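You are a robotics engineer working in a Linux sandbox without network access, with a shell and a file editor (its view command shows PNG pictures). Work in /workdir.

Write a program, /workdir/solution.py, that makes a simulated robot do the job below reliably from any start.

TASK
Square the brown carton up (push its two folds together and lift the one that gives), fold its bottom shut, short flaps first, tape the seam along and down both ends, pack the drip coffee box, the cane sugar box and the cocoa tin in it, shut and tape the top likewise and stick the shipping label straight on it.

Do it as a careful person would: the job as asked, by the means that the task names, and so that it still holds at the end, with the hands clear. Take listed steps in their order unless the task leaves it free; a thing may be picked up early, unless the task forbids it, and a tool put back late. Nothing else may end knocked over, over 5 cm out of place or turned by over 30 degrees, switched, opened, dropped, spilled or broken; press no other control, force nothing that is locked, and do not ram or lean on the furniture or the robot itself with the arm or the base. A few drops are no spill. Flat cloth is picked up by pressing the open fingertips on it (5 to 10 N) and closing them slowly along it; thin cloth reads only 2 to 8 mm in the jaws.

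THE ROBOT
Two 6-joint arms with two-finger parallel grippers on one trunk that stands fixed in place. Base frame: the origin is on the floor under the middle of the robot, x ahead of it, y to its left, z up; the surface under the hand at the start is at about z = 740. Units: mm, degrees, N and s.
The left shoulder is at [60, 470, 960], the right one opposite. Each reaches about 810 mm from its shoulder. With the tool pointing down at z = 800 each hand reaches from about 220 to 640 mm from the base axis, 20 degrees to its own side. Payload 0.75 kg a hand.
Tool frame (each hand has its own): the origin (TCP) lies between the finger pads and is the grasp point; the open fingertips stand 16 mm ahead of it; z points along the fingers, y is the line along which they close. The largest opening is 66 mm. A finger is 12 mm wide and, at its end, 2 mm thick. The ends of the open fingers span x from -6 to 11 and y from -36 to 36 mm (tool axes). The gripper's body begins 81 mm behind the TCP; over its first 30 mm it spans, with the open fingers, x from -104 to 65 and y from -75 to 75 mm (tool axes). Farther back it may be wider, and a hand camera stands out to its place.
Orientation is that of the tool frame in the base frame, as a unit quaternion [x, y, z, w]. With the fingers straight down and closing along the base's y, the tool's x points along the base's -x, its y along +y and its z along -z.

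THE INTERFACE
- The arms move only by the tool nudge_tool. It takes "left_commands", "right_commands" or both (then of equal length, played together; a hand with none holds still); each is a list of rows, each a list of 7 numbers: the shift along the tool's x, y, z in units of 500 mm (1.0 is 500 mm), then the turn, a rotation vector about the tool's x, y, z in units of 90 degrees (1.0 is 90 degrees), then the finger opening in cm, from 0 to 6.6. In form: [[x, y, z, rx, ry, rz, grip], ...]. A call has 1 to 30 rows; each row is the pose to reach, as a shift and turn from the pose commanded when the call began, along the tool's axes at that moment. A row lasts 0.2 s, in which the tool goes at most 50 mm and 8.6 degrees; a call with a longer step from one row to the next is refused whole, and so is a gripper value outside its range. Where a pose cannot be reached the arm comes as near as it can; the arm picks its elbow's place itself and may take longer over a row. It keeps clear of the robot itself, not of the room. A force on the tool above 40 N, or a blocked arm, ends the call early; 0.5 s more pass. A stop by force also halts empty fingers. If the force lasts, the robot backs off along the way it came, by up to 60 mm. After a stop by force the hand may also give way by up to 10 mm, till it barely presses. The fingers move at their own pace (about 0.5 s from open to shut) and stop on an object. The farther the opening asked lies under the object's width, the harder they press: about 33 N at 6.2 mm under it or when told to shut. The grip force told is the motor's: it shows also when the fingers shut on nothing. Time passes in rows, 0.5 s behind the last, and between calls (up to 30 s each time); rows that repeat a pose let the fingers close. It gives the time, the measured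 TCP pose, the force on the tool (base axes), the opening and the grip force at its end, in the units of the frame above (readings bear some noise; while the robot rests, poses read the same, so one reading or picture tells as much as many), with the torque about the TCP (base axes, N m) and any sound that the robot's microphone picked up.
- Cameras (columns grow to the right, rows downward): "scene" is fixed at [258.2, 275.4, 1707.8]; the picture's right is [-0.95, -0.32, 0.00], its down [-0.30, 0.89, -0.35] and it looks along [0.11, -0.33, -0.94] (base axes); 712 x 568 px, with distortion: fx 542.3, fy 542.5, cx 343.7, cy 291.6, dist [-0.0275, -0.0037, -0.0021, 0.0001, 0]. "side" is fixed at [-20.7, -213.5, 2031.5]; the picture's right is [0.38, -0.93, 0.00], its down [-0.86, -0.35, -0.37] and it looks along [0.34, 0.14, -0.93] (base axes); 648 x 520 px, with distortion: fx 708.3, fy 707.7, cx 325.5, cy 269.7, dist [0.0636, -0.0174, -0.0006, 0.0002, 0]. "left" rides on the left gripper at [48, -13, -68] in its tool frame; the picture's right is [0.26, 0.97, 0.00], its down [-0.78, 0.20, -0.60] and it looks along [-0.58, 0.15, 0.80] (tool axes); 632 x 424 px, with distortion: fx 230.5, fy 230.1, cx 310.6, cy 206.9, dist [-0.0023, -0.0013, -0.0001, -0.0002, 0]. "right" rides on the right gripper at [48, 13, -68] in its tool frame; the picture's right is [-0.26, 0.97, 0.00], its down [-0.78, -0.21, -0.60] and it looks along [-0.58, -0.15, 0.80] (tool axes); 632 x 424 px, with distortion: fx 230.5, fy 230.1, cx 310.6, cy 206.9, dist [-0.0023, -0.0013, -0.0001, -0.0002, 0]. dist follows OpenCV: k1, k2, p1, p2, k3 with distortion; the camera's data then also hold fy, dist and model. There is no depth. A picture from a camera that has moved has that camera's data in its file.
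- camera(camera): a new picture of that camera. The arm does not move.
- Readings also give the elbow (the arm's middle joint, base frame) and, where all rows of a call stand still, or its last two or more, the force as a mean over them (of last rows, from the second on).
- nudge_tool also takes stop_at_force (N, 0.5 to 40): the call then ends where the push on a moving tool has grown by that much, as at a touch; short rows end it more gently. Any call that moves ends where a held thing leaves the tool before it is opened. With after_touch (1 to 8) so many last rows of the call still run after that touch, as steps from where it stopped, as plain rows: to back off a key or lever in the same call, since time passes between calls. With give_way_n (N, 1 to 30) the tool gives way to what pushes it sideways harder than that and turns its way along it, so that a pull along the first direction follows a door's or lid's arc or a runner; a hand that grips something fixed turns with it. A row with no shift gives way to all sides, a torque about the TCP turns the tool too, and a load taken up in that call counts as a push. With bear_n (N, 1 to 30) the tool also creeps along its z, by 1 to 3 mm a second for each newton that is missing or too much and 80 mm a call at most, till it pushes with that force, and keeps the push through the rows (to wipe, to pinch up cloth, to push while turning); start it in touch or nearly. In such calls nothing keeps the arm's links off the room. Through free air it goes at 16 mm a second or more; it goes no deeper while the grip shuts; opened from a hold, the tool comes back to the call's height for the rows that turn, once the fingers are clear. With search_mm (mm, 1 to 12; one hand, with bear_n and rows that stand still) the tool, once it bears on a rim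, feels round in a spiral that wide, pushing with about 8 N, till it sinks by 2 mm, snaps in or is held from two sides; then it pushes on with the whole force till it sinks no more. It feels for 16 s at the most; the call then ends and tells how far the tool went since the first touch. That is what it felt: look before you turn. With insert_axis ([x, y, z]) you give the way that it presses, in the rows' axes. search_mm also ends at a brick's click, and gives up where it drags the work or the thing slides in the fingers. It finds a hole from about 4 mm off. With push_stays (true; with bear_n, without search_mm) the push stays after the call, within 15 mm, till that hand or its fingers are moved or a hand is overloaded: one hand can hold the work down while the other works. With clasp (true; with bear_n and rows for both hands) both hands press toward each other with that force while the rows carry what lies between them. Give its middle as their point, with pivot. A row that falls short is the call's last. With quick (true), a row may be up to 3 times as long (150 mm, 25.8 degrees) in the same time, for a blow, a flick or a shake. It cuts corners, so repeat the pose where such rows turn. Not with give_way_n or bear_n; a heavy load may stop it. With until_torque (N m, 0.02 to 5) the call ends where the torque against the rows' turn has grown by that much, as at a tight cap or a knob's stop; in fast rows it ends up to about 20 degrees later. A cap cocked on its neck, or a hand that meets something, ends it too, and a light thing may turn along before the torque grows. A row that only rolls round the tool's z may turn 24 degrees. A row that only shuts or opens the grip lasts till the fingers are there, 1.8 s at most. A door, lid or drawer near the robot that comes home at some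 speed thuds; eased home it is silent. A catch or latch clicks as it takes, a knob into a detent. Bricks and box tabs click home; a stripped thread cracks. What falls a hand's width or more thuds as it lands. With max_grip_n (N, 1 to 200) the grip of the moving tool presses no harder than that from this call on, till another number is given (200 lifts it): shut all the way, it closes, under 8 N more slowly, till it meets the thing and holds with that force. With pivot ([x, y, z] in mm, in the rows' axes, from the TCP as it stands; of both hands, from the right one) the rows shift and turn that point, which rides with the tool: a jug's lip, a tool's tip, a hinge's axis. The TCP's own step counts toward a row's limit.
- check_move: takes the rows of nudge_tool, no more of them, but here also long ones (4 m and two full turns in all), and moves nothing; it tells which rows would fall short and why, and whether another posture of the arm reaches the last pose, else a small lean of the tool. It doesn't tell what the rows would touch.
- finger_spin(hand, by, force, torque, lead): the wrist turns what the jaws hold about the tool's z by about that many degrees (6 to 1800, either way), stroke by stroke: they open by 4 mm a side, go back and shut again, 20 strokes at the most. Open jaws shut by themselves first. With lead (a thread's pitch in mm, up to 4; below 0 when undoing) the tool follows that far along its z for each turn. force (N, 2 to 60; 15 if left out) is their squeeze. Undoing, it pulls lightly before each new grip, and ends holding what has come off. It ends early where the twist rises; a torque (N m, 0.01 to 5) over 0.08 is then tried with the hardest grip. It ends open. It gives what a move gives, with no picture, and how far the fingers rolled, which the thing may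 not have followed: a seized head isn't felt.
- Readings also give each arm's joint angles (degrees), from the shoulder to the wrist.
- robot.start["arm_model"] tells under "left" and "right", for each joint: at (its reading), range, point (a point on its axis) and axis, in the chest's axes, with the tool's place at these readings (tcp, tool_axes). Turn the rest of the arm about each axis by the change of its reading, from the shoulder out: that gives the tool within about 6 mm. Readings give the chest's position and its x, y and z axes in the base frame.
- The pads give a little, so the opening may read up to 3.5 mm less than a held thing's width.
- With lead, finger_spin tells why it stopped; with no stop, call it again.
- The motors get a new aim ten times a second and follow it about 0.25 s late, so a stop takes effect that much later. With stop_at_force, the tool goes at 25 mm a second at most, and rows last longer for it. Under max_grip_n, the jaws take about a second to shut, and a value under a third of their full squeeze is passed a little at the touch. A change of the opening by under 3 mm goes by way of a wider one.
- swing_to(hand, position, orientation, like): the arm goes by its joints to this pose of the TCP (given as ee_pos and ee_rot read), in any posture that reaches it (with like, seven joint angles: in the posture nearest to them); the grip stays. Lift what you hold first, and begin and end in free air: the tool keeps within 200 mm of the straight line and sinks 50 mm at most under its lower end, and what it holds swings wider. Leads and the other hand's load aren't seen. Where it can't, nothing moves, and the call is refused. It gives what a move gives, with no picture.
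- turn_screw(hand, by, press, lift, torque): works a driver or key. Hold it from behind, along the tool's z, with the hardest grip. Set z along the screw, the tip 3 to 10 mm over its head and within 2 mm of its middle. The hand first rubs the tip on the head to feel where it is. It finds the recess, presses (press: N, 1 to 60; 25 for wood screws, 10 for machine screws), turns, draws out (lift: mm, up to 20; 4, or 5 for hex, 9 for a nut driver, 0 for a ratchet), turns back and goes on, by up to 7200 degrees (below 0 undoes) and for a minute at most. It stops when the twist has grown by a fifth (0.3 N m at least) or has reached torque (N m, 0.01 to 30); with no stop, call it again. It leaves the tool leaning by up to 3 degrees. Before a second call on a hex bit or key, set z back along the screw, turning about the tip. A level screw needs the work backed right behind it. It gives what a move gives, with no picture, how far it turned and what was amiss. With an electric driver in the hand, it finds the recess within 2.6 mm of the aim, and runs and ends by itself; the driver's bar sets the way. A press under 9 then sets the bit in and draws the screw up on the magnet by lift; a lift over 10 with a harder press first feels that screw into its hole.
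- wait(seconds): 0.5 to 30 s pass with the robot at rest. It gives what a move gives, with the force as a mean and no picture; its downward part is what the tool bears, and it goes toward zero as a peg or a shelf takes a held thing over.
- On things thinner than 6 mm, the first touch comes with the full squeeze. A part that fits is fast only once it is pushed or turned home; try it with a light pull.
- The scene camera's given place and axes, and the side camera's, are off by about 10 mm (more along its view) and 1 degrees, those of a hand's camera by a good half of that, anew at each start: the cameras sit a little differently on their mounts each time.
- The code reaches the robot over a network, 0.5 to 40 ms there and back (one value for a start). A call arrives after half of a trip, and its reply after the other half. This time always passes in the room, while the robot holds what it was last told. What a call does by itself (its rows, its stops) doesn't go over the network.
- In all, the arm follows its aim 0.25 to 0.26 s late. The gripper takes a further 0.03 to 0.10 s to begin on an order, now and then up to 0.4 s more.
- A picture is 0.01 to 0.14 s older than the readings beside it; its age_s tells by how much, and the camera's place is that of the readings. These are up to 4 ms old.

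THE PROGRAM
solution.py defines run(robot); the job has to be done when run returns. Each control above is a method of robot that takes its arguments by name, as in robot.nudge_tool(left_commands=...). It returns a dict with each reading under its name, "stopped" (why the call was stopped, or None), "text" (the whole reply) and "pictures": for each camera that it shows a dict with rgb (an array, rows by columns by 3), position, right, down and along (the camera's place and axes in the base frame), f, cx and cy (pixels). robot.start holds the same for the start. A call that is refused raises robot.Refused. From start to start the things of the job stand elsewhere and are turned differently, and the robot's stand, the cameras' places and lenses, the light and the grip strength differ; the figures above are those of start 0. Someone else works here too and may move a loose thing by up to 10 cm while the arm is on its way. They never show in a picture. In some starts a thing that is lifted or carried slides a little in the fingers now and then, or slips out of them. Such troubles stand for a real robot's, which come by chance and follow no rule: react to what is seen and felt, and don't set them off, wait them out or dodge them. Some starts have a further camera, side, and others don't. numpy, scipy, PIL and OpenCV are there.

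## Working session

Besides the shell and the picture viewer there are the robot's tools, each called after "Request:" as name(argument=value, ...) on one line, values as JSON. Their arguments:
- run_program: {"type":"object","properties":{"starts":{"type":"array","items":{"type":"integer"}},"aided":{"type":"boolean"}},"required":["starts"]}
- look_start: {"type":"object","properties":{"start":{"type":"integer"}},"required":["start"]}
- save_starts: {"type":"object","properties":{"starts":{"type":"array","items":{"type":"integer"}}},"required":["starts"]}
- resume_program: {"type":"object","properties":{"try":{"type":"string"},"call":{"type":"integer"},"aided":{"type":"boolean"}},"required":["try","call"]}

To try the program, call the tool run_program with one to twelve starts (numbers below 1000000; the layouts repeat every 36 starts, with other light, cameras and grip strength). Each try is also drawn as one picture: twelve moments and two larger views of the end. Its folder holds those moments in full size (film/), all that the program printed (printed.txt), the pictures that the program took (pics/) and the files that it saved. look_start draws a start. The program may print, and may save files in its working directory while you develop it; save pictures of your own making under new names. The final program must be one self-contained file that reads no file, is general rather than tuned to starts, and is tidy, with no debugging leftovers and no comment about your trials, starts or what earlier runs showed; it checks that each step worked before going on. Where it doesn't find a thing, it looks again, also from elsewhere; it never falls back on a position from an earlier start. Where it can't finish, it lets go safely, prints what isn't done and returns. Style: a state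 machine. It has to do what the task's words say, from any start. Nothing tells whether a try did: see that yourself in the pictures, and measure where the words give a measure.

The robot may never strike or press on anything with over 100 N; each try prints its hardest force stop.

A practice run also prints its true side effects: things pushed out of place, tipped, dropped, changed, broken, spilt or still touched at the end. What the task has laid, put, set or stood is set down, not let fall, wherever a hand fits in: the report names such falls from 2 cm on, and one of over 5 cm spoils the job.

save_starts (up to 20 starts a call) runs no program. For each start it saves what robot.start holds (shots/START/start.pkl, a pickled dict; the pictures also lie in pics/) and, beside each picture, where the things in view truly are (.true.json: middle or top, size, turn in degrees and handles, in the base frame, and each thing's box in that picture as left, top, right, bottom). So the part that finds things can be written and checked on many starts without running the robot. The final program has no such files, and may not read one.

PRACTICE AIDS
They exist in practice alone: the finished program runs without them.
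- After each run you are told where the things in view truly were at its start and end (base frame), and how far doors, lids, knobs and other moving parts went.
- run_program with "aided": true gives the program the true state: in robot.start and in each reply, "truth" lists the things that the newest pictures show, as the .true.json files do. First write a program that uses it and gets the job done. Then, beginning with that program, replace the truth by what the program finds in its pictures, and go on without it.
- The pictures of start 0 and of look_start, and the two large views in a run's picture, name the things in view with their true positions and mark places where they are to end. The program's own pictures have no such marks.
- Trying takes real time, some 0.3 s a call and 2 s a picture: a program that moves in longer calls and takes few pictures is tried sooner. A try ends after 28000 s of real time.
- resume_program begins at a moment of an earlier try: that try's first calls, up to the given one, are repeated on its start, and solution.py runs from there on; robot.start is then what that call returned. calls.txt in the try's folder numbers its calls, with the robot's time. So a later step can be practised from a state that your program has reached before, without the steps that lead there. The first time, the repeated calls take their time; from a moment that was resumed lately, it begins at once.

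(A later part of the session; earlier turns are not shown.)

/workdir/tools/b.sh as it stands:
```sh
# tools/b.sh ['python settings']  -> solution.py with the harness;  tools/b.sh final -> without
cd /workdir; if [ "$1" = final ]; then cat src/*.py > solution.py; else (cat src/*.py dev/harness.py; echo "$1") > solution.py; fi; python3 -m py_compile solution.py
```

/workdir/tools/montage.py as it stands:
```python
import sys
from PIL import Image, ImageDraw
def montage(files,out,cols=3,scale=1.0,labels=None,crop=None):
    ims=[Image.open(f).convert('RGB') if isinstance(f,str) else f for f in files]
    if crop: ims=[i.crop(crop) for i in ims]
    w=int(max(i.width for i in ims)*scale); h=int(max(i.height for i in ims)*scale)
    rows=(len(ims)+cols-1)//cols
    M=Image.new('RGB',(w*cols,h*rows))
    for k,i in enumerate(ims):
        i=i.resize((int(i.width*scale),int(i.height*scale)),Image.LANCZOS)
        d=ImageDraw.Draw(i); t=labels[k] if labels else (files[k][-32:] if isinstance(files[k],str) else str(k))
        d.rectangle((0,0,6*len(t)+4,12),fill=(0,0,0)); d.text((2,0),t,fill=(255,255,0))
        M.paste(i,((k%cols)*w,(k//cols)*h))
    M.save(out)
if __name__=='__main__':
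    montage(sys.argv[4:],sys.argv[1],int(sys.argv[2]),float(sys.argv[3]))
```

```bash
cd /workdir; cat src/h_job.py; cat tools/dry.py; cat tools/v.py
```

```text
# ----------------------------------------------------------------------------------------------- the job

WORK_HEADING = -56
STRAIGHT, SPLAYED, FOLDED, SHUT = (0, 0, 0, 0), (-31, -31, -24, -24), (78, 78, 52, 52), (90, 90, 90, 90)
GRIP_DEPTH = 14
TRIES = 4


class Job:
    """The state machine. Each state is a method that looks, acts, checks, and returns the name of the next state."""

    def __init__(self, robot):
        self.hands = Hands(robot)
        self.eyes = Eyes(self.hands)
        self.state = "calibrate"
        self.setbacks = Counter()
        self.todo = ["squaring the carton", "shutting the bottom", "taping the bottom",
                     *(f"packing the {name}" for name in GOODS), "shutting the top", "taping the top", "the label"]
        self.carton = vec(420, -150, -90)       # place and heading as last seen
        self.on_flaps, self.flaps = True, STRAIGHT
        self.goods = {name: Block(430, 130, 0, *good.size[:2], TABLE + good.size[2]) for name, good in GOODS.items()}
        self.label, self.gun = Frame(520, 190, 0), Frame(620, -540, 10)
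        self.flat_place = self.bottom_place = self.pack_place = self.gun_way = None

    def run(self):
        while self.state:
            self.advance()
        self.clear_hands()
        if self.todo:
            print("Not done:", ", ".join(self.todo))

    def advance(self):
        try:
            self.state = getattr(self, self.state)()
        except (Setback, self.hands.robot.Refused) as setback:
            print(f"{self.state}: {setback}")
            self.setbacks[self.state, self.on_flaps] += 1
            self.clear_hands()
            if self.setbacks[self.state, self.on_flaps] >= TRIES:
                self.state = None

    def done(self, step):
        if step in self.todo:
            self.todo.remove(step)

    def clear_hands(self):
        """Put down what is held, back out and go to rest, as far as that can be done."""
        hands = self.hands
        for step in (self.back_out, self.put_gun_back, *(lambda arm=arm: hands.rest(arm) for arm in hands.arms)):
            try:
                step()
            except (Setback, hands.robot.Refused) as setback:
                print("clearing the hands:", setback)

    def back_out(self):
        hands = self.hands
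        low = [arm for arm in hands.arms if hands.clearance(arm, arm.q) < 20]
        for arm in hands.arms:
            arm.holding = arm.holding and hands.gap(arm) > 8
        for shift in (lambda pose: NONE, lambda pose: -30 * pose.R[:, 2], lambda pose: 90 * Z):
            if low:
                hands.move(**{arm.name: arm.goal.pushing(NONE).shifted(shift(arm.goal)) for arm in low}, step=12)

    # ---- looking for things

    def see_flat(self, arms):
        self.carton = self.eyes.locate("flat carton", lambda pictures: find(FLAT_CARTON, self.carton, pictures, 300),
                                       vec(*self.carton[:2], TABLE), 420, arms, 0.7).x
        self.hands.blocks["carton"] = Block(*self.carton, 362, 253, TABLE + 12)
        return Frame(*self.carton)

    def see_carton(self, flaps, arms=None):
        """Find the standing carton and its flaps; returns its frame at the height of the upper short flaps' creases."""
        shape, middle = standing_carton(self.on_flaps), ON_FLAPS if self.on_flaps else ON_BOTTOM
        expected = np.r_[self.carton, 0, flaps, [0] * 4 * self.on_flaps]
        self.block_carton(flaps)
        x = self.eyes.locate("carton", lambda pictures: find(shape, expected, pictures, 250),
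                             vec(*self.carton[:2], middle + 15), 400, arms or self.hands.arms, 0.7).x
        self.carton, self.flaps = vec(x[0], x[1], x[2] + x[3] / 2), x[4:8]
        self.block_carton(self.flaps)
        return Frame(*self.carton, middle + SHORT_CREASE)

    def block_carton(self, flaps):
        outward = FLAP * max(0, -cos_sin(min(flaps))[1])
        top = (ON_FLAPS if self.on_flaps else ON_BOTTOM) + LONG_CREASE + FLAP * max(cos_sin(a)[0] for a in flaps)
        self.hands.blocks["carton"] = Block(*self.carton, 2 * (OUTER_LENGTH + outward), 2 * (OUTER_WIDTH + outward), top)

    def seek_good(self, name, pictures, within=320):
        good = self.goods[name]
        return find(good_shape(name, GOODS[name].size), vec(*good.origin[:2], good.heading), pictures, within)

    def see_good(self, name, sighting=None):
        if sighting is None or sighting.quality < 0.8:
            sighting = self.eyes.locate(name, lambda pictures: self.seek_good(name, pictures),
                                        self.goods[name].at(z=TABLE + 20), 280, [self.hands.left])
        length, width, height = GOODS[name].size
        self.goods[name] = self.hands.blocks[name] = Block(*sighting.x, length, width, TABLE + height)

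    def seek_label(self, pictures):
        expected = vec(*self.label.origin[:2], self.label.heading)
        return max((find(rigid(colour, LABEL, LABEL_HEIGHT, 180), expected, pictures, 260, on_feeder)
                    for colour in ("white", "light")), key=lambda sighting: sighting.quality)

    def see_label(self, sighting=None):
        if sighting is None or sighting.quality < 0.8:
            sighting = self.eyes.locate("label", self.seek_label, self.label.at(z=LABEL_HEIGHT), 280, [self.hands.left])
        self.label = Frame(*sighting.x[:2], wrap(sighting.x[2], 180))
        self.hands.blocks["feeder"] = Block(*self.label.at(33)[:2], self.label.heading, 118, 120, LABEL_HEIGHT)

    def seek_gun(self, pictures):
        return find(LYING_GUN, vec(*self.gun.at(*GUN_HANDLE[:2])[:2], self.gun.heading), pictures, 280)

    def see_gun(self, sighting=None):
        if sighting is None or sighting.quality < 0.7:
            sighting = self.eyes.locate("tape gun", self.seek_gun, self.gun.at(-170, 45, GUN_HEIGHT), 300,
                                        [self.hands.right], 0.7)
        self.gun = Frame(*Frame(*sighting.x).at(*-GUN_HANDLE[:2])[:2], sighting.x[2])
        self.hands.blocks["gun"] = Block(*self.gun.at(-141, 50)[:2], self.gun.heading, 307, 110, TABLE + 58)

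    # ---- getting ready

    def calibrate(self):
        for arm in self.hands.arms:
            self.hands.rest(arm)
        self.see_flat([self.hands.right])
        self.hands.rest(self.hands.right)
        self.carton = self.eyes.calibrate(self.carton)
        return "survey"

    def survey(self):
        """Find the other things, and choose places for the work that keep clear of the feeder and the gun."""
        picture = self.eyes.look(self.hands.left, vec(440, 150, TABLE), 430, VIEWS[0])
        for name in GOODS:
            self.see_good(name, self.seek_good(name, [picture]))
        self.see_label(self.seek_label([picture]))
        self.eyes.look(self.hands.left, vec(400, 300, TABLE), 400, VIEWS[3])
        self.see_gun()
        self.flat_place = self.free_place(385, -115, (-85, -75, -95), lambda place: [
            Block(*place, 392, 283), Block(*Frame(*place).at(-10)[:2], place[2], 640, 170)])
        self.bottom_place = self.free_place(378, -55, (WORK_HEADING,), lambda place: [Block(*place, 290, 230)])
        self.pack_place = self.free_place(375, -15, (WORK_HEADING,), lambda place: [Block(*place, 270, 210)])
        return "clear_table"

    def free_place(self, x, y, headings, footprints):
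        def merit(place):
            gap = min(block.gap(self.hands.blocks[name]) for block in footprints(place) for name in ("feeder", "gun"))
            return 5 * min(gap, 0) - math.hypot(1.5 * (place[0] - x), place[1] - y) - abs(place[2] - headings[0])

        return vec(*max(itertools.product(range(x - 30, x + 31, 10), range(y - 80, y + 41, 10), headings), key=merit))

    def spare_room(self, good):
        """How far a good lies from where the carton and the left hand will be, and within the left arm's easy reach."""
        flat = Frame(*self.flat_place)
        zones = [Block(*self.flat_place, 420, 300), Block(*flat.at(-230)[:2], flat.heading, 150, 190)]
        for place in (self.bottom_place, self.pack_place):
            zones.append(Block(*Frame(*place).at(-90)[:2], place[2], 400, 190))
        flaps = min(Block(*self.pack_place, *size).beside(good.origin) for size in ((300, 150), (210, 220)))
        return min(flaps - 125, 585 - norm((good.origin - self.hands.left.shoulder) * LEVEL), *map(good.gap, zones))

    def clear_table(self):
        """Move a good that is in the way to a bare spot at the left."""
        in_the_way = [name for name in GOODS if self.spare_room(self.goods[name]) < -5]
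        if not in_the_way:
            return "lay_out"
        name = min(in_the_way, key=lambda name: norm(self.goods[name].origin - self.hands.left.shoulder))
        others = [block for other, block in self.hands.blocks.items() if other != name]

        def merit(spot):
            bare = self.eyes.bare[spot.beside(self.eyes.cells) < 12].mean()
            room = min(self.spare_room(spot), spot.samples()[:, 0].min() - 270, *(spot.gap(o) - 28 for o in others), 12)
            return room + 30 * bare + (spot.origin[1] - 0.3 * spot.origin[0]) / 100

        length, width, height = GOODS[name].size
        spot = max((Block(*place, length, width, TABLE + height) for place in
                    itertools.product(range(300, 580, 20), range(210, 420, 20), (-90, -45, 0))), key=merit)
        self.carry(name, lambda: Frame(*spot.origin[:2], spot.heading, TABLE), (85, 70, 55, 42), TABLE + 105)
        self.goods[name] = self.hands.blocks[name] = spot
        self.see_good(name, self.seek_good(name, [self.eyes.snap(self.hands.left)], 60))
        return "clear_table"

    def carry(self, name, destination, pitches, clear_height, off_centre=0, slant=0):
        """Take a good from above with the left hand and set it down on destination(), a frame that is asked for again
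        just before lowering. The hand comes down slant mm along that frame from the place."""
        hands, arm = self.hands, self.hands.left
        _, width, height = GOODS[name].size
        hold = (height - GRIP_DEPTH) * Z

        def way(pitch, heading, target):
            def at(point, heading, grip, flatter=0, push=NONE):
                return arm.pose(point, pitch - flatter, heading, 0, grip, push)

            def high(point, heading, grip):
                return at(point * LEVEL + clear_height * Z + hold, heading, grip, ramp(pitch, (55, 0), (70, 14)))

            here = self.goods[name].at(z=TABLE) + hold + off_centre * toward(heading)
            there, over = target.at(off_centre) + hold, target.at(off_centre + slant) + hold
            wide, loose, turned = min(OPEN, width + 20), width + 10, target.heading
            return [at(here + 120 * Z, heading, OPEN, 12), at(here + 35 * Z, heading, wide), at(here, heading, wide),
                    at(here + 20 * Z, heading, 0), high(here, heading, 0), high(over, turned, 0),
                    at(over + 85 * Z, turned, 0), at(over + 14 * Z, turned, 0), at(there + 10 * Z, turned, 0),
                    at(there - 2 * Z, turned, 0, push=-Z),
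                    at(there + 18 * Z, turned, loose), at(over + 85 * Z, turned, loose), high(over, turned, OPEN)]

        def approach():
            good, own = self.goods[name], heading_of(self.goods[name].origin - arm.shoulder)
            ahead = own + wrap(good.heading - own, 180)
            headings = (own, own + 35, own - 35, own + 70, own - 70) if "tin" in name else (ahead, ahead + 180)
            options = list(itertools.product(pitches, headings))
            paths = [way(*option, target) for option in options]
            path = hands.enter(arm, paths, ("carton", name))
            return path, next(option for option, other in zip(options, paths) if other is path)

        arm.tip, target = TIP, destination()
        for _ in range(TRIES):
            approach()
            hands.grip(arm, OPEN, 1)
            before = self.goods[name].origin
            self.see_good(name, self.seek_good(name, [self.eyes.snap(arm)], 130))
            if norm(self.goods[name].origin - before) < 15:
                break
        path, option = approach()
        hands.move(left=path[1], step=25)
        hands.move(left=path[2], step=12)
        hands.grip(arm, 0, 5)
        if not width - 6 < hands.gap(arm) < width + 5:
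            hands.grip(arm, OPEN)
            raise Setback(f"the {name} is not in the fingers")
        arm.holding = True
        del hands.blocks[name]
        hands.move(left=path[3:6], step=25)
        path = way(*option, destination())
        hands.move(left=path[5:7], step=25)
        hands.move(left=path[7:10], step=10)
        arm.holding = False
        if hands.gap(arm) < width - 8:
            raise Setback(f"the {name} has slipped out")
        hands.grip(arm, width + 10)
        hands.move(left=path[10:], step=20)

    def lay_out(self):
        """Drag the flat carton to where both hands reach its folds."""
        self.hands.rest(self.hands.left)
        for _ in range(TRIES):
            flat = self.see_flat([self.hands.right])
            if norm(self.carton[:2] - self.flat_place[:2]) < 18 and abs(self.carton[2] - self.flat_place[2]) < 7:
                return "square"
            slide(self.hands, flat, Frame(*self.flat_place), TABLE + 10)
        raise Setback("the flat carton does not go to its place")

    # ---- squaring and standing up

    def square(self):
        flat = Frame(*self.carton)
        bend_over(self.hands, spring_open(self.hands, flat), flat.heading, 14)
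        self.carton = vec(*flat.at(-63)[:2], flat.heading)
        return "stand_up"

    def stand_up(self):
        """Turn the squared carton onto its top flaps."""
        self.hands.blocks["carton"] = Block(*self.carton, 230, 253, TABLE + 157)
        expected = np.r_[self.carton, 90]
        x = self.eyes.locate("opened carton", lambda pictures: find(TUBE, expected, pictures, 200),
                             vec(*self.carton[:2], TABLE + 80), 400, self.hands.arms, 0.7).x
        self.carton, tube = x[:3], Frame(*x[:3])
        if x[3] < 80:
            bend_over(self.hands, tube.at(105, 0, TABLE + 2.5), tube.heading, x[3])
            raise Setback("the carton had sprung back")
        self.done("squaring the carton")
        start, end = tube.at(75 * cos_sin(x[3])[0])[:2], self.bottom_place
        keys = [(*start, TABLE + 88, tube.heading, 0, 21), (*start, TABLE + 183, tube.heading, 0, 7),
                (*(start + end[:2]) / 2, TABLE + 175, (tube.heading + end[2]) / 2, -45, 0),
                (*end[:2], ON_FLAPS + 50, end[2], -90, 3.5), (*end[:2], ON_FLAPS - 1, end[2], -90, 7)]
        clasp_and_carry(self.hands, [(keys, (45,)), (keys, (-45,))])
        self.carton, self.flaps = end, STRAIGHT
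        return "shut"

    # ---- shutting and taping

    def shut(self):
        box = self.see_carton(self.flaps)
        fold_flaps(self.hands, box, self.flaps, 114 if self.on_flaps else 104)
        return "hold"

    def hold(self):
        """Check that the long flaps lie over the short ones, and hold them down."""
        box = self.see_carton(FOLDED)
        if min(self.flaps[2:]) < 25:
            return "splay"
        hold_shut(self.hands, box)
        self.see_carton(SHUT, [self.hands.right])
        if self.hands.tip(self.hands.left)[2] > box.origin[2] + 19:
            raise Setback("the flaps do not go down")
        self.done("shutting the bottom" if self.on_flaps else "shutting the top")
        return "tape"

    def take_gun(self):
        hands, arm = self.hands, self.hands.right

        def approach():
            lifts = [gun_lift(Frame(*self.gun.origin[:2], self.gun.heading, GUN_HEIGHT), x) for x in (520, 545)]
            return hands.enter(arm, [[lift[0].shifted(130 * Z).opened(OPEN), lift[0].shifted(30 * Z).opened(44), *lift]
                                     for lift in lifts], ("gun",))

        arm.tip = TIP
        for _ in range(TRIES):
            approach()
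            before = self.gun.origin
            self.see_gun(self.seek_gun([self.eyes.snap(arm)]))
            if norm(self.gun.origin - before) < 20:
                break
        _, above, *lift = approach()
        hands.move(right=above)
        hands.move(right=lift[0].shifted(-11 * Z).opened(44), step=6)
        lift = [pose.shifted((hands.tip(arm)[2] - TABLE) * Z) for pose in lift]
        hands.move(right=lift[0].opened(44), rows=3)
        hands.grip(arm, 0, 5)
        if not 16 < hands.gap(arm) < 28:
            hands.grip(arm, OPEN)
            raise Setback("the gun's handle is not in the fingers")
        arm.holding, self.gun_way = True, lift
        hands.move(right=lift[1], step=15)
        hands.move(right=lift[2:-2])
        bear_gun(arm, GUN_GRIP)
        hands.move(right=lift[-2:], step=15)

    def put_gun_back(self):
        hands, arm = self.hands, self.hands.right
        if arm.holding:
            way = self.gun_way[::-1]
            if arm.goal.p[1] > -300:
                hands.move(right=Pose(vec(arm.goal.p[0] + 100, -300, 1080), pitched(30, 0), 0, NONE), step=30)
            hands.move(right=way[0], step=30)
            hands.move(right=way[1], step=15)
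            arm.load, arm.tip = None, TIP
            hands.move(right=way[2:], step=15)
            arm.holding = False
            hands.grip(arm, 44)
            hands.move(right=arm.goal.shifted(130 * Z), step=30)
        arm.load = None

    def tape(self):
        hands, box = self.hands, Frame(*self.carton, (ON_FLAPS if self.on_flaps else ON_BOTTOM) + SHORT_CREASE)
        self.take_gun()
        strip = TapeRun(hands, box, GUN_GRIP)
        strip.hover()
        pictures = [self.eyes.snap(arm) for arm in hands.arms]
        sighting = fit(held_gun(hands.where(hands.right), GUN_GRIP), np.zeros(4), pictures)
        strip.grip = shifted_grip(GUN_GRIP, sighting.x)
        strip.up_the_end()
        strip.along_the_seam()
        strip.down_the_end()
        hands.move(left=hands.left.goal.pushing(NONE).shifted(70 * Z))
        hands.rest(hands.left)
        self.put_gun_back()
        return "check_tape"

    def check_tape(self):
        self.see_carton(SHUT)
        if min(self.flaps[2:]) < 75:
            return "hold"
        self.done("taping the bottom" if self.on_flaps else "taping the top")
        return "turn_over" if self.on_flaps else "stick_label"

    # ---- packing

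    def turn_over(self):
        (*start, heading), end = self.carton, self.pack_place
        high, rolls = ON_FLAPS + 55, (0, 20, -20, 45, -45, 135, -135, 160, -160, 180)
        clasp_and_carry(self.hands, [
            ([(*start, ON_FLAPS, heading, 0, pitch), (*(start + end[:2]) / 2, high, -65, 0, 10),
              (*end[:2], high, -65, way, 10), (*end[:2], ON_BOTTOM + 1, end[2], way, 25)], rolls)
            for way in (180, -180) for pitch in (15, 28)])
        self.carton, self.on_flaps, self.flaps = end, False, STRAIGHT
        return "splay"

    def splay(self):
        splay_flaps(self.hands, self.see_carton(self.flaps), self.flaps)
        self.flaps = SPLAYED
        return "shut" if self.on_flaps else "pack"

    def pack(self):
        """The two boxes go on each other in one half of the carton, the tin in the other half."""
        def destination():
            box = self.see_carton(self.flaps, [self.hands.right])
            return Frame(*box.at(u)[:2], box.heading, floor)

        floor = TABLE + 7
        for name, u, floor, pitch, off_centre, slant in (
                ("drip coffee box", -42, floor, 85, 28, 14),
                ("cane sugar box", -42, floor + GOODS["drip coffee box"].size[2], 85, 28, 14),
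                ("cocoa tin", 55, floor, 70, 0, -8)):
            if f"packing the {name}" in self.todo:
                self.carry(name, destination, (pitch,), TABLE + 202, off_centre, slant)
                self.done(f"packing the {name}")
        return "shut"

    # ---- the label

    def stick_label(self):
        """Peel the label off by its free end, lay it on the top beside the seam and press it down all over."""
        hands, (left, right) = self.hands, self.hands.arms
        top = Frame(*self.carton, ON_BOTTOM + 52.5)
        left.tip = right.tip = TIP

        def way(roll):
            def at(u, z, grip, v=0, pitch=20):
                return left.pose(self.label.at(u - 50, v, LABEL_HEIGHT + z), pitch, self.label.heading, roll, grip)

            def over(u, z, grip=0):
                return left.pose(top.at(u, 40, z), 25, top.heading, roll, grip)

            return [at(-30, 70, 30), at(-30, 25, 30), at(-25, 0, 30), at(15, 0, 30), at(14, 12, 0), at(8, 30, 0),
                    at(-10, 60, 0), at(-60, 100, 0), over(-44, 75), over(-40, 35), over(-38, 12),
                    over(-75, 12, 14), over(-120, 80, 30)]

        def finger(u, v, z, press=0):
            return right.pose(top.at(u, v, z), 55, grip=0, push=-press * Z, tip=LOWER_EDGE)

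        self.see_label()
        hands.enter(right, [[finger(60, -70, 70), finger(25, 40, 1), finger(-45, 60, 1)]])
        path = hands.enter(left, [way(90), way(-90)], ("carton", "feeder"))
        hands.move(left=path[1:3], step=15)
        hands.move(left=path[3], step=8)
        hands.grip(left, 0, 5)
        hands.move(left=path[4:7], step=6)
        hands.move(left=path[7:9], step=15)
        hands.move(left=path[9], step=8)
        hands.move(left=path[10], step=5)
        hands.move(right=finger(25, 40, 30), step=30)
        hands.move(right=[finger(25, 40, 0, 4), finger(5, 40, 0, 4)], step=5)
        hands.grip(left, 14)
        hands.move(left=path[11], step=5)
        hands.move(left=path[12])
        for v in (40, 18, 62):
            hands.move(right=[finger(5, v, 8), finger(5, v, 0, 4), finger(-48, v, 0, 4), finger(-48, v, 10),
                              finger(5, v, 10), finger(5, v, 0, 4), finger(42, v, 0, 4), finger(42, v, 10)], step=8)
        hands.move(right=finger(60, -20, 80))
        self.see_carton(SHUT)
        self.done("the label")
        return None


def run(robot):
    Job(robot).run()
"""dry run of solution.py: tools/dry.py TRY CALL  (kinematics only, truth frozen)"""
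import sys,pickle,builtins
src=open('/workdir/solution.py').read(); G={}
exec(src,G); G['DRY']=True
class Fake:
    dry=True
    def __init__(s,start): s.start=start
    def __getattr__(s,n): return lambda **k:dict(stopped=None,text='',pictures={k.get('camera'):None})
start={}
if len(sys.argv)>2:
    for k,a,r in pickle.load(open(f'/workdir/runs/{sys.argv[1]}/log.pkl','rb')):
        start.update(r)
        if k==int(sys.argv[2]): break
else:
    start=pickle.load(open(f'/workdir/shots/{sys.argv[1]}/start.pkl','rb'))
    start['truth']=pickle.load(open(f'/workdir/runs/013_start84/log.pkl','rb'))[0][2]['truth']
def show(s,tag='',hs='lr',end=''):
    builtins.print(f'[{s.n}] {tag:8s}',*[f"{h[0]} {a.q.round().astype(int)} {getattr(a,'worst',0):.0f}" for h,a in s.arm.items()])
    for a in s.arm.values(): a.worst=0
G['Bot'].show=show; G['cstate']=lambda *a:None
G['run'](Fake(start))
import json,glob,pickle,sys,time,os
from PIL import Image
for f in sorted(glob.glob('/workdir/src/[a-d]_*.py')): exec(open(f).read())
np.set_printoptions(precision=1,suppress=True,linewidth=170)
sys.path.insert(0,'/workdir/tools'); from layout import things
def shot(f):
    d=json.load(open(f.replace('.png','.json'))); d['rgb']=np.array(Image.open(f).convert('RGB')); return d
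def pic(f,slack=LOOSE_CAMERA_SLACK):
    d=shot(f); u,_,vt=np.linalg.svd(np.column_stack([d['right'],d['down'],d['along']])); return Picture(d,vec(*d['position']),u@vt,slack)
def draw(p,shape,s,k=0,col=(0,255,0),im=None):
    im=np.clip(p.rgb-4,0,255).astype('u1')[...,::-1].copy() if im is None else im
    for q in p.silhouette(shape.hulls(s.x),None if s.nudges is None else s.nudges[k]): cv2.polylines(im,[(np.clip(q,-2000,2000)*16).round().astype('i4')],True,col,1,cv2.LINE_AA,4)
    return im
def sheet(ims,cols,scale=1,f='/workdir/view/m.png'):
    h=max(i.shape[0] for i in ims); w=max(i.shape[1] for i in ims); ims=[cv2.copyMakeBorder(i,0,h-i.shape[0],0,w-i.shape[1],0) for i in ims]; ims+=[ims[0]*0]*(-len(ims)%cols)
    cv2.imwrite(f,cv2.resize(np.vstack([np.hstack(ims[i:i+cols]) for i in range(0,len(ims),cols)]),None,fx=scale,fy=scale,interpolation=cv2.INTER_AREA))
```

```bash
cd /workdir; tools/b.sh "STOP=('square',)"; ls runs | tail -3; python3 -c "import pyflakes" 2>&1; python3 --version; nproc
```

```text
050_start120
050_start22
050_start5
Traceback (most recent call last):
  File "<string>", line 1, in <module>
    import pyflakes
ModuleNotFoundError: No module named 'pyflakes'
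Python 3.13.15
2
```

Request:
run_program(starts=[120,5], aided=true)

```text
start 120: the program ran to its end; ended at 163 s after 128 calls; force stops 0; side effects: none; picture: runs/051_start120/film.png
truly, at the start (base frame, mm): brown carton middle [433.0, -47.0, 742.0], turned -90.0 degrees; drip coffee box middle [317.0, 152.0, 761.0], turned -160.0 degrees; brown carton inside top [388.0, -47.0, 818.0], turned -90.0 degrees; cane sugar box middle [403.0, 263.0, 755.0], turned -139.0 degrees; cocoa tin middle [599.0, 94.0, 760.0], turned 92.0 degrees; shipping label middle [531.0, 258.0, 815.0], turned -90.0 degrees; brown carton front bottom flap middle [344.0, -47.0, 742.0], turned to 0.0 degrees (shut 90.0, open 0.0); brown carton left bottom flap middle [348.0, -17.0, 748.0], turned to 0.0 degrees (shut 90.0, open 0.0); brown carton back bottom flap middle [344.0, -197.0, 751.0], turned to 0.0 degrees (shut 90.0, open 0.0); brown carton left wall middle [433.0, -17.0, 748.0], turned to 2.0 degrees (shut 90.0, open 0.0); brown carton back wall middle [433.0, -197.0, 751.0], turned to 178.0 degrees (shut 90.0, open 0.0); brown carton left top flap middle [518.0, -17.0, 748.0], turned to 0.0 degrees (shut 90.0, open 0.0); brown carton front top flap middle [522.0, -47.0, 742.0], turned to 0.0 degrees (shut 90.0, open 0.0); brown carton back top flap middle [522.0, -197.0, 751.0], turned to 0.0 degrees (shut 90.0, open 0.0); label feeder middle [564.0, 258.0, 777.0], turned -90.0 degrees
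truly, at the end (base frame, mm): brown carton middle [433.0, -47.0, 742.0], turned -90.0 degrees; drip coffee box middle [378.0, 108.0, 766.0], turned -132.0 degrees; brown carton inside top [388.0, -48.0, 818.0], turned -90.0 degrees; cane sugar box middle [403.0, 263.0, 755.0], turned -139.0 degrees; cocoa tin middle [599.0, 94.0, 760.0], turned 92.0 degrees; shipping label middle [531.0, 258.0, 815.0], turned -90.0 degrees
truly, parts that move: brown carton front bottom flap turns from 90 (shut) to 0 (open) degrees: 0 at the start, 0 to 0 on the way, 0 at the end; brown carton left bottom flap turns from 90 (shut) to 0 (open) degrees: 0 at the start, 0 to 0 on the way, 0 at the end; brown carton back bottom flap turns from 90 (shut) to 0 (open) degrees: 0 at the start, 0 to 0 on the way, 0 at the end; brown carton left wall turns from 90 (shut) to 0 (open) degrees: 2 at the start, 2 to 2 on the way, 2 at the end; brown carton back wall turns from 90 (shut) to 0 (open) degrees: 178 at the start, 178 to 178 on the way, 178 at the end; brown carton left top flap turns from 90 (shut) to 0 (open) degrees: 0 at the start, 0 to 0 on the way, 0 at the end; brown carton front top flap turns from 90 (shut) to 0 (open) degrees: 0 at the start, 0 to 0 on the way, 0 at the end; brown carton back top flap turns from 90 (shut) to 0 (open) degrees: 0 at the start, 0 to 0 on the way, 0 at the end
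clear_table: the drip coffee box is not in the fingers
clear_table: the drip coffee box is not in the fingers
clear_table: the drip coffee box is not in the fingers
clear_table: the drip coffee box is not in the fingers
Not done: squaring the carton, shutting the bottom, taping the bottom, packing the drip coffee box, packing the cane sugar box, packing the cocoa tin, shutting the top, taping the top, the label

start 5: the program ran to its end; ended at 148 s after 106 calls; force stops 0; side effects: none; picture: runs/051_start5/film.png
truly, at the start (base frame, mm): brown carton middle [369.0, -114.0, 742.0], turned -99.0 degrees; drip coffee box middle [415.0, 275.0, 761.0], turned 12.0 degrees; brown carton inside top [325.0, -106.0, 818.0], turned -99.0 degrees; cane sugar box middle [421.0, 144.0, 755.0], turned 179.0 degrees; cocoa tin middle [583.0, -57.0, 760.0], turned -129.0 degrees; shipping label middle [559.0, 182.0, 815.0], turned -78.0 degrees; brown carton left wall middle [374.0, -84.0, 748.0], turned to 2.0 degrees (shut 90.0, open 0.0); brown carton left bottom flap middle [290.0, -70.0, 748.0], turned to 0.0 degrees (shut 90.0, open 0.0); brown carton front bottom flap middle [281.0, -99.0, 742.0], turned to 0.0 degrees (shut 90.0, open 0.0); brown carton back wall middle [345.0, -262.0, 751.0], turned to 178.0 degrees (shut 90.0, open 0.0); brown carton back bottom flap middle [257.0, -247.0, 751.0], turned to 0.0 degrees (shut 90.0, open 0.0); brown carton left top flap middle [457.0, -98.0, 748.0], turned to 0.0 degrees (shut 90.0, open 0.0); label feeder middle [592.0, 188.0, 777.0], turned -78.0 degrees; brown carton front top flap middle [456.0, -128.0, 742.0], turned to 0.0 degrees (shut 90.0, open 0.0); brown carton back top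 flap middle [432.0, -276.0, 751.0], turned to 0.0 degrees (shut 90.0, open 0.0)
truly, at the end (base frame, mm): brown carton middle [388.0, -35.0, 742.0], turned -90.0 degrees; drip coffee box middle [415.0, 275.0, 761.0], turned 12.0 degrees; brown carton inside top [343.0, -36.0, 818.0], turned -90.0 degrees; cane sugar box middle [341.0, 392.0, 755.0], turned -179.0 degrees; cocoa tin middle [465.0, 393.0, 760.0], turned -173.0 degrees; shipping label middle [559.0, 182.0, 815.0], turned -78.0 degrees
truly, parts that move: brown carton left wall turns from 90 (shut) to 0 (open) degrees: 2 at the start, 2 to 2 on the way, 2 at the end; brown carton left bottom flap turns from 90 (shut) to 0 (open) degrees: 0 at the start, 0 to 0 on the way, 0 at the end; brown carton front bottom flap turns from 90 (shut) to 0 (open) degrees: 0 at the start, 0 to 0.1 on the way, 0.1 at the end; brown carton back wall turns from 90 (shut) to 0 (open) degrees: 178 at the start, 178 to 178 on the way, 178 at the end; brown carton back bottom flap turns from 90 (shut) to 0 (open) degrees: 0 at the start, 0 to 0 on the way, 0 at the end; brown carton left top flap turns from 90 (shut) to 0 (open) degrees: 0 at the start, 0 to 0 on the way, 0 at the end; brown carton front top flap turns from 90 (shut) to 0 (open) degrees: 0 at the start, 0 to 0.1 on the way, 0.1 at the end; brown carton back top flap turns from 90 (shut) to 0 (open) degrees: 0 at the start, 0 to 0 on the way, 0 at the end
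```

```bash
cd /workdir; cat runs/051_start5/out.txt | cut -c1-170; echo; head -50 runs/051_start120/out.txt | cut -c1-170; tail -3 runs/051_start5/calls.txt; ls runs/051_start5
```

```text
# 0 calibrate t=0 real=0
  find [5] card q 0.99 [ 367.3 -182.   -98.2] 0.2s
  = flat [ 367.3 -182.   -98.2] err [10.1  5.4  1.1]
  fit [9, 12, 16, 20, 24, 29, 33, 37, 41, 45] q 0.80 [ 356.6 -184.7  -99.3]
  cal left [ 0.  -0.5  0.6 -0.4 -0.4  0.6] [ 4.   2.6 -4.4  0.2 -0.3 -0. ]
  cal right [ 0.4  0.3 -0.4 -0.2 -0.1  1.5] [  7.6   3.7 -11.3  -0.7  -0.3   0. ]
# 47 survey t=59 real=71
  find [50] teal q 0.99 [415.  277.7  11.4] 0.1s
  = drip coffee box [415.  277.7] err [0.  2.7] -1
  find [50] yellow q 0.95 [420.1 145.   -1.8] 0.1s
  = cane sugar box [420.1 145. ] err [-0.9  1. ] -1
  find [50] red q 0.95 [580.3 -54.1   0.2] 0.1s
  = cocoa tin [580.3 -54.1] err [-2.7  2.9] 0
  find [50] white q 0.96 [552.9 184.8  11.3] 0.0s
  find [50] light q 0.72 [697.3 190.5  15.6] 0.2s
  = label [552.9 184.8] err [-6.1  2.8] -0.7
  find [56] red q 0.82 [ 445.4 -492.    12.4] 1.2s
  = gun [ 677.2 -475.2] err [ 0.4 -0.3] -3.6
# 56 clear_table t=67 real=84
  enter 56 left room 14 option [0] [ 47  22  94 -15  53  54]
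   m58 l [422 143 878] e[ 2 -2  2] F[-1  2  0] g66 lw=2
  find [60] yellow q 1.00 [419.6 146.5  -1.1] 0.1s
  = cane sugar box [419.6 146.5] err [-1.4  2.5] -0
  enter 60 left room 14 option [0] [ 47  22  94 -15  53  54]
   m62 l [419 148 793] e[0 1 2] F[-4  3  0] g62 lw=2
   m63 l [420 148 756] e[0 2 0] F[-1  0  2] g62 lw=2
   m64 l [420 148 755] e[ 0  2 -1] F[-1  1  4] g41 lw=2
   m65 l [339 391 860] e[-1  1 -1] F[ 2 -1 -1] g41 
   m66 l [340 391 840] e[ 0  1 -1] F[-3  2 -1] g41 
   m67 l [339 393 755] e[-1  3  1] F[-1  1  9] g41 
   m68 l [339 393 755] e[-1  3  1] F[2 0 1] g52 
   m69 l [339 390 861] e[-1  0  0] F[ 3  0 -1] g66 
  find [71] yellow q 1.00 [338.4 393.4   0.4] 0.1s
  = cane sugar box [338.4 393.4] err [-2.6  1.4] -1
# 71 clear_table t=94 real=114
  enter 71 left room -1 option [15] [45 51 60  0  9  0]
   m74 l [578 -57 888] e[-3 -3  2] F[-5  4  1] g66 lw=2
  find [76] red q 0.00 [580.3 -54.1   0.2] 0.0s
  find [79] red q 0.98 [583.2 -55.1   0.1] 0.1s
  = cocoa tin [583.2 -55.1] err [0.2 1.9] 0
  enter 79 left room -2 option [15] [45 52 58  0 10  0]
   m81 l [584 -54 802] e[1 1 1] F[-6  7  1] g66 lw=2
   m82 l [586 -55 768] e[2 0 2] F[-7  6  2] g66 lw=2
   m83 l [586 -55 768] e[3 0 2] F[-3  2  3] g53 lw=2
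   m84 l [461 391 872] e[1 1 1] F[-4 -1  0] g53 
   m85 l [459 391 851] e[-1  1  0] F[0 1 1] g53 
   m86 l [462 391 769] e[2 1 5] F[-7  0 10] g53 
   m87 l [462 391 769] e[2 1 5] F[-2  0  1] g64 
   m88 l [462 393 874] e[2 3 3] F[ 0  0 -3] g64 
  find [90] red q 0.22 [462.3 395.6 -89.6] 0.1s
  find [94] red q 0.98 [461.6 394.  -90.2] 0.1s
  = cocoa tin [461.6 394. ] err [-3.4  1. ] -0
# 94 clear_table t=130 real=161
# 94 lay_out t=130 real=161
  find [98] card q 0.99 [ 356.3 -184.8  -99. ] 0.1s
  = flat [ 356.3 -184.8  -99. ] err [-0.9  2.5  0.3]
  enter 98 right room 14 option [0] [ 44  16 111  -1  43   6]
   m100 r [ 357 -186  762] e[ 1 -1  0] F[1 1 2] g66 lw=2
   m101 r [ 386 -105  763] e[1 0 1] F[ 2  1 -3] g66 lw=2
   m102 r [ 384 -106  842] e[-1 -1  2] F[ 0  0 -2] g66 lw=2
  find [105] card q 0.99 [ 389.8 -105.2  -89.4] 0.1s
  = flat [ 389.8 -105.2  -89.4] err [1.7 4.8 0.3]
# 105 square t=146 real=181
# 106 end t=148 real=183

# 0 calibrate t=0 real=0
  find [5] card q 0.99 [ 418.6 -105.1  -86. ] 0.1s
  = flat [ 418.6 -105.1  -86. ] err [-14.4  16.9   4. ]
  fit [9, 12, 16, 20, 24, 29, 32, 36, 40, 44] q 0.83 [ 426.7 -117.7  -90.5]
  cal left [ 0.3 -0.2  0.4 -0.9  1.1 -1.2] [ 3.9 -2.8 -3.5  0.3 -0.   0. ]
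  cal right [-0.2 -0.2 -0.2  1.9  1.2  3.9] [-1.6 -3.8  1.3 -0.1 -0.3  0.1]
# 46 survey t=56 real=69
  find [49] teal q 0.98 [309.8 157.8  19.6] 0.0s
  = drip coffee box [309.8 157.8] err [-7.2  5.8] -0
  find [49] yellow q 0.95 [401.4 268.3  40.4] 0.0s
  = cane sugar box [401.4 268.3] err [-1.6  5.3] -1
  find [49] red q 0.94 [591.   97.   -0.1] 0.1s
  = cocoa tin [591.  97.] err [-8.  3.] -0
  find [49] white q 0.94 [520.2 261.2  -0.5] 0.2s
  find [49] light q 0.93 [520.6 261.3  -0.8] 0.1s
  = label [520.2 261.2] err [-10.8   3.2] -0.5
  find [55] red q 1.00 [ 373.1 -487.9    5.4] 0.4s
  = gun [ 605.2 -499.7] err [ 0.9 -0.4] -4.6
# 55 clear_table t=65 real=81
  enter 55 left room 14 option [0] [ 60  12 107 -20  59  90]
   m58 l [309 157 888] e[-1 -1  0] F[1 0 2] g66 lw=2 rw=2
  find [60] teal q 1.00 [310.3 155.2  19.4] 0.1s
  = drip coffee box [310.3 155.2] err [-6.7  3.2] -1
  enter 60 left room 14 option [0] [ 60  13 106 -20  59  90]
   m62 l [308 155 803] e[-2  0  0] F[ 0 -2  2] g66 lw=2 rw=2
   m63 l [312 151 780] e[ 2 -4 12] F[-6  5 23] g65 lw=2 rw=2
   m64 l [310 155 768] e[0 0 0] F[ 0 -1  1] g0 lw=2 rw=2
   m65 l [309 157 767] e[-1  2 -1] F[0 0 1] g66 lw=2 rw=2
!! clear_table: the drip coffee box is not in the fingers
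   m66 l [309 157 767] e[-1  2 -1] F[0 1 2] g66 lw=2 rw=2
   m67 l [307 153 799] e[ 0 -2  1] F[ 0  1 -4] g66 lw=2 rw=2
   m68 l [306 152 890] e[-2 -2  2] F[ 1 -1 -3] g66 lw=2 rw=2
# 71 clear_table t=88 real=105
  enter 71 left room 14 option [0] [ 60  13 106 -20  59  90]
   m74 l [310 156 888] e[-1  1  0] F[ 0 -1  1] g66 lw=2 rw=2
  find [76] teal q 0.83 [367.  117.7  49.5] 0.3s
  = drip coffee box [367.  117.7] err [-1.  -0.3] -0
  enter 76 left room 14 option [1] [ 56  29  80 -17  76 111]
   m78 l [368 117 890] e[ 1 -1  2] F[-2  3 -1] g66 lw=2 rw=2
  find [80] teal q 0.71 [364.2 132.7  48.6] 0.4s
  find [84] teal q 0.78 [366.4 118.   49. ] 0.3s
  find [88] teal q 0.75 [362.9 121.3  48.7] 0.3s
  = drip coffee box [366.4 118. ] err [-1.6 -0. ] -1
  enter 88 left room 14 option [0] [ 41  25  86  18  69 -96]
   m90 l [366 117 804] e[-1 -1  1] F[2 0 2] g66 lw=2 rw=2
   m91 l [365 118 769] e[-2  0  1] F[1 0 2] g66 lw=2 rw=2
   m92 l [365 118 769] e[-2  0  1] F[1 0 5] g41 lw=2 rw=2
   m93 l [364 117 767] e[-3 -1 -1] F[-1  1  2] g66 lw=2 rw=2
!! clear_table: the drip coffee box is not in the fingers
   m94 l [364 118 767] e[-3  0 -1] F[0 1 1] g66 lw=2 rw=2
104 146.4 s wait
105 146.4 s camera
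106 148.1 s swing_to
calls.txt
film
film.png
log.pkl
out.txt
pics
printed.txt
see_0005.jpg
see_0009.jpg
see_0012.jpg
see_0016.jpg
see_0020.jpg
see_0024.jpg
see_0029.jpg
see_0033.jpg
see_0037.jpg
see_0041.jpg
see_0045.jpg
see_0050.jpg
see_0056.jpg
see_0060.jpg
see_0071.jpg
see_0076.jpg
see_0079.jpg
see_0090.jpg
see_0094.jpg
see_0098.jpg
see_0105.jpg
solution.py
state_0.pkl
state_105.pkl
state_47.pkl
state_56.pkl
state_71.pkl
state_94.pkl
```

```bash
cd /workdir; ls runs/051_start120/pics | head; python3 tools/montage.py view/m.png 2 1 runs/051_start120/see_0060.jpg runs/051_start5/see_0060.jpg runs/051_start120/see_0055.jpg runs/051_start5/see_0056.jpg; cat tools/cal2.py | head -80
```

```text
000_left.json
000_left.png
000_right.json
000_right.png
000_scene.json
000_scene.png
000_side.json
000_side.png
006_right.json
006_right.png
exec(open('/workdir/tools/vis0.py').read())
O=pickle.load(open('view/cal.pkl','rb')); O={s:[o for o in v if len(o['pts'])>110 and abs(o['x'][:3]).max()<45] for s,v in O.items()}
k=math.pi/180
for v in O.values():
    for o in v:
        o['W']=np.linalg.cholesky(np.linalg.inv(o['C']+np.diag(V(1,1,1,.15,.15,.15)**2))).T; o['sag']=joint_model(o['h'],o['q'])[0]
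        p,R,ax,pt=chain(o['h'],o['q']); c=o['p']
        o['Jq']=np.vstack([np.cross(ax,c-pt).T*k,ax.T])
        o['Jm']=np.block([[R,np.zeros((3,3))],[np.zeros((3,3)),R]])
        o['Jb']=np.block([[np.eye(3),np.cross(np.eye(3),c-SH[o['h']]).T*k],[np.zeros((3,3)),np.eye(3)]])
        o['Jc']=-np.block([[np.eye(3)[:,:2],np.cross(Z,c-o['c'])[:,None]*k],[np.zeros((3,2)),Z[:,None]]])
def fit(use,show=False):
    n=12+len(O)*(3+2*24); A=[]; y=[]; sig=np.zeros(n); sig[:6]=use.get('sag',1e-4); sig[6:12]=use.get('play',1e-4); obs=[]
    for i,(s,v) in enumerate(O.items()):
        b=12+i*51; sig[b:b+3]=(.6,.6,.3)
        for j,h in enumerate(SH):
            a=b+3+24*j; sig[a:a+24]=np.r_[[use.get('q',3)]*6,6,6,6,.7,.7,.7,[use.get('base',1e-3)]*3,[use.get('tilt',1e-3)]*3,[use.get('gain',1e-4)]*6]
            for o in v:
                if o['h']!=h: continue
                M=np.zeros((6,n)); pl=np.tanh(o['sag']/.03) if use.get('kind',1)==1 else o['dir']
                M[:,:6]=o['Jq']*o['sag']; M[:,6:12]=o['Jq']*pl; M[:,b:b+3]=o['Jc']; M[:,a:a+6]=o['Jq']; M[:,a+6:a+12]=o['Jm']; M[:,a+12:a+18]=o['Jb']
                M[:,a+18:a+24]=o['Jq']*(o['q']-V(0,-20,100,0,40,0))/100
                A.append(M); y.append(o['x']); obs.append(o)
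    w=np.ones(len(A))
    for it in range(6):
        B=np.vstack([o['W']@M*x for o,M,x in zip(obs,A,w)]+[np.diag(1/sig)]); t=np.concatenate([o['W']@e*x for o,e,x in zip(obs,y,w)]+[np.zeros(n)])
        th=np.linalg.lstsq(B,t,rcond=None)[0]; E=np.array([M@th-e for M,e in zip(A,y)]); chi=np.array([np.linalg.norm(o['W']@e) for o,e in zip(obs,E)]); w=(1+(chi/5)**2)**-.5
    np.set_printoptions(precision=2); print(use,'n',len(E),'med|e|',np.median(abs(E),0),'chi',np.percentile(chi,[50,90]),'\n   g',th[:12])
    if show:
        np.set_printoptions(precision=1)
        for i in range(len(O)):
            for j in(0,1): print(th[12+51*i+3+24*j:][:24])
for use in eval(sys.argv[1]): fit(use,use.get('show'))
```

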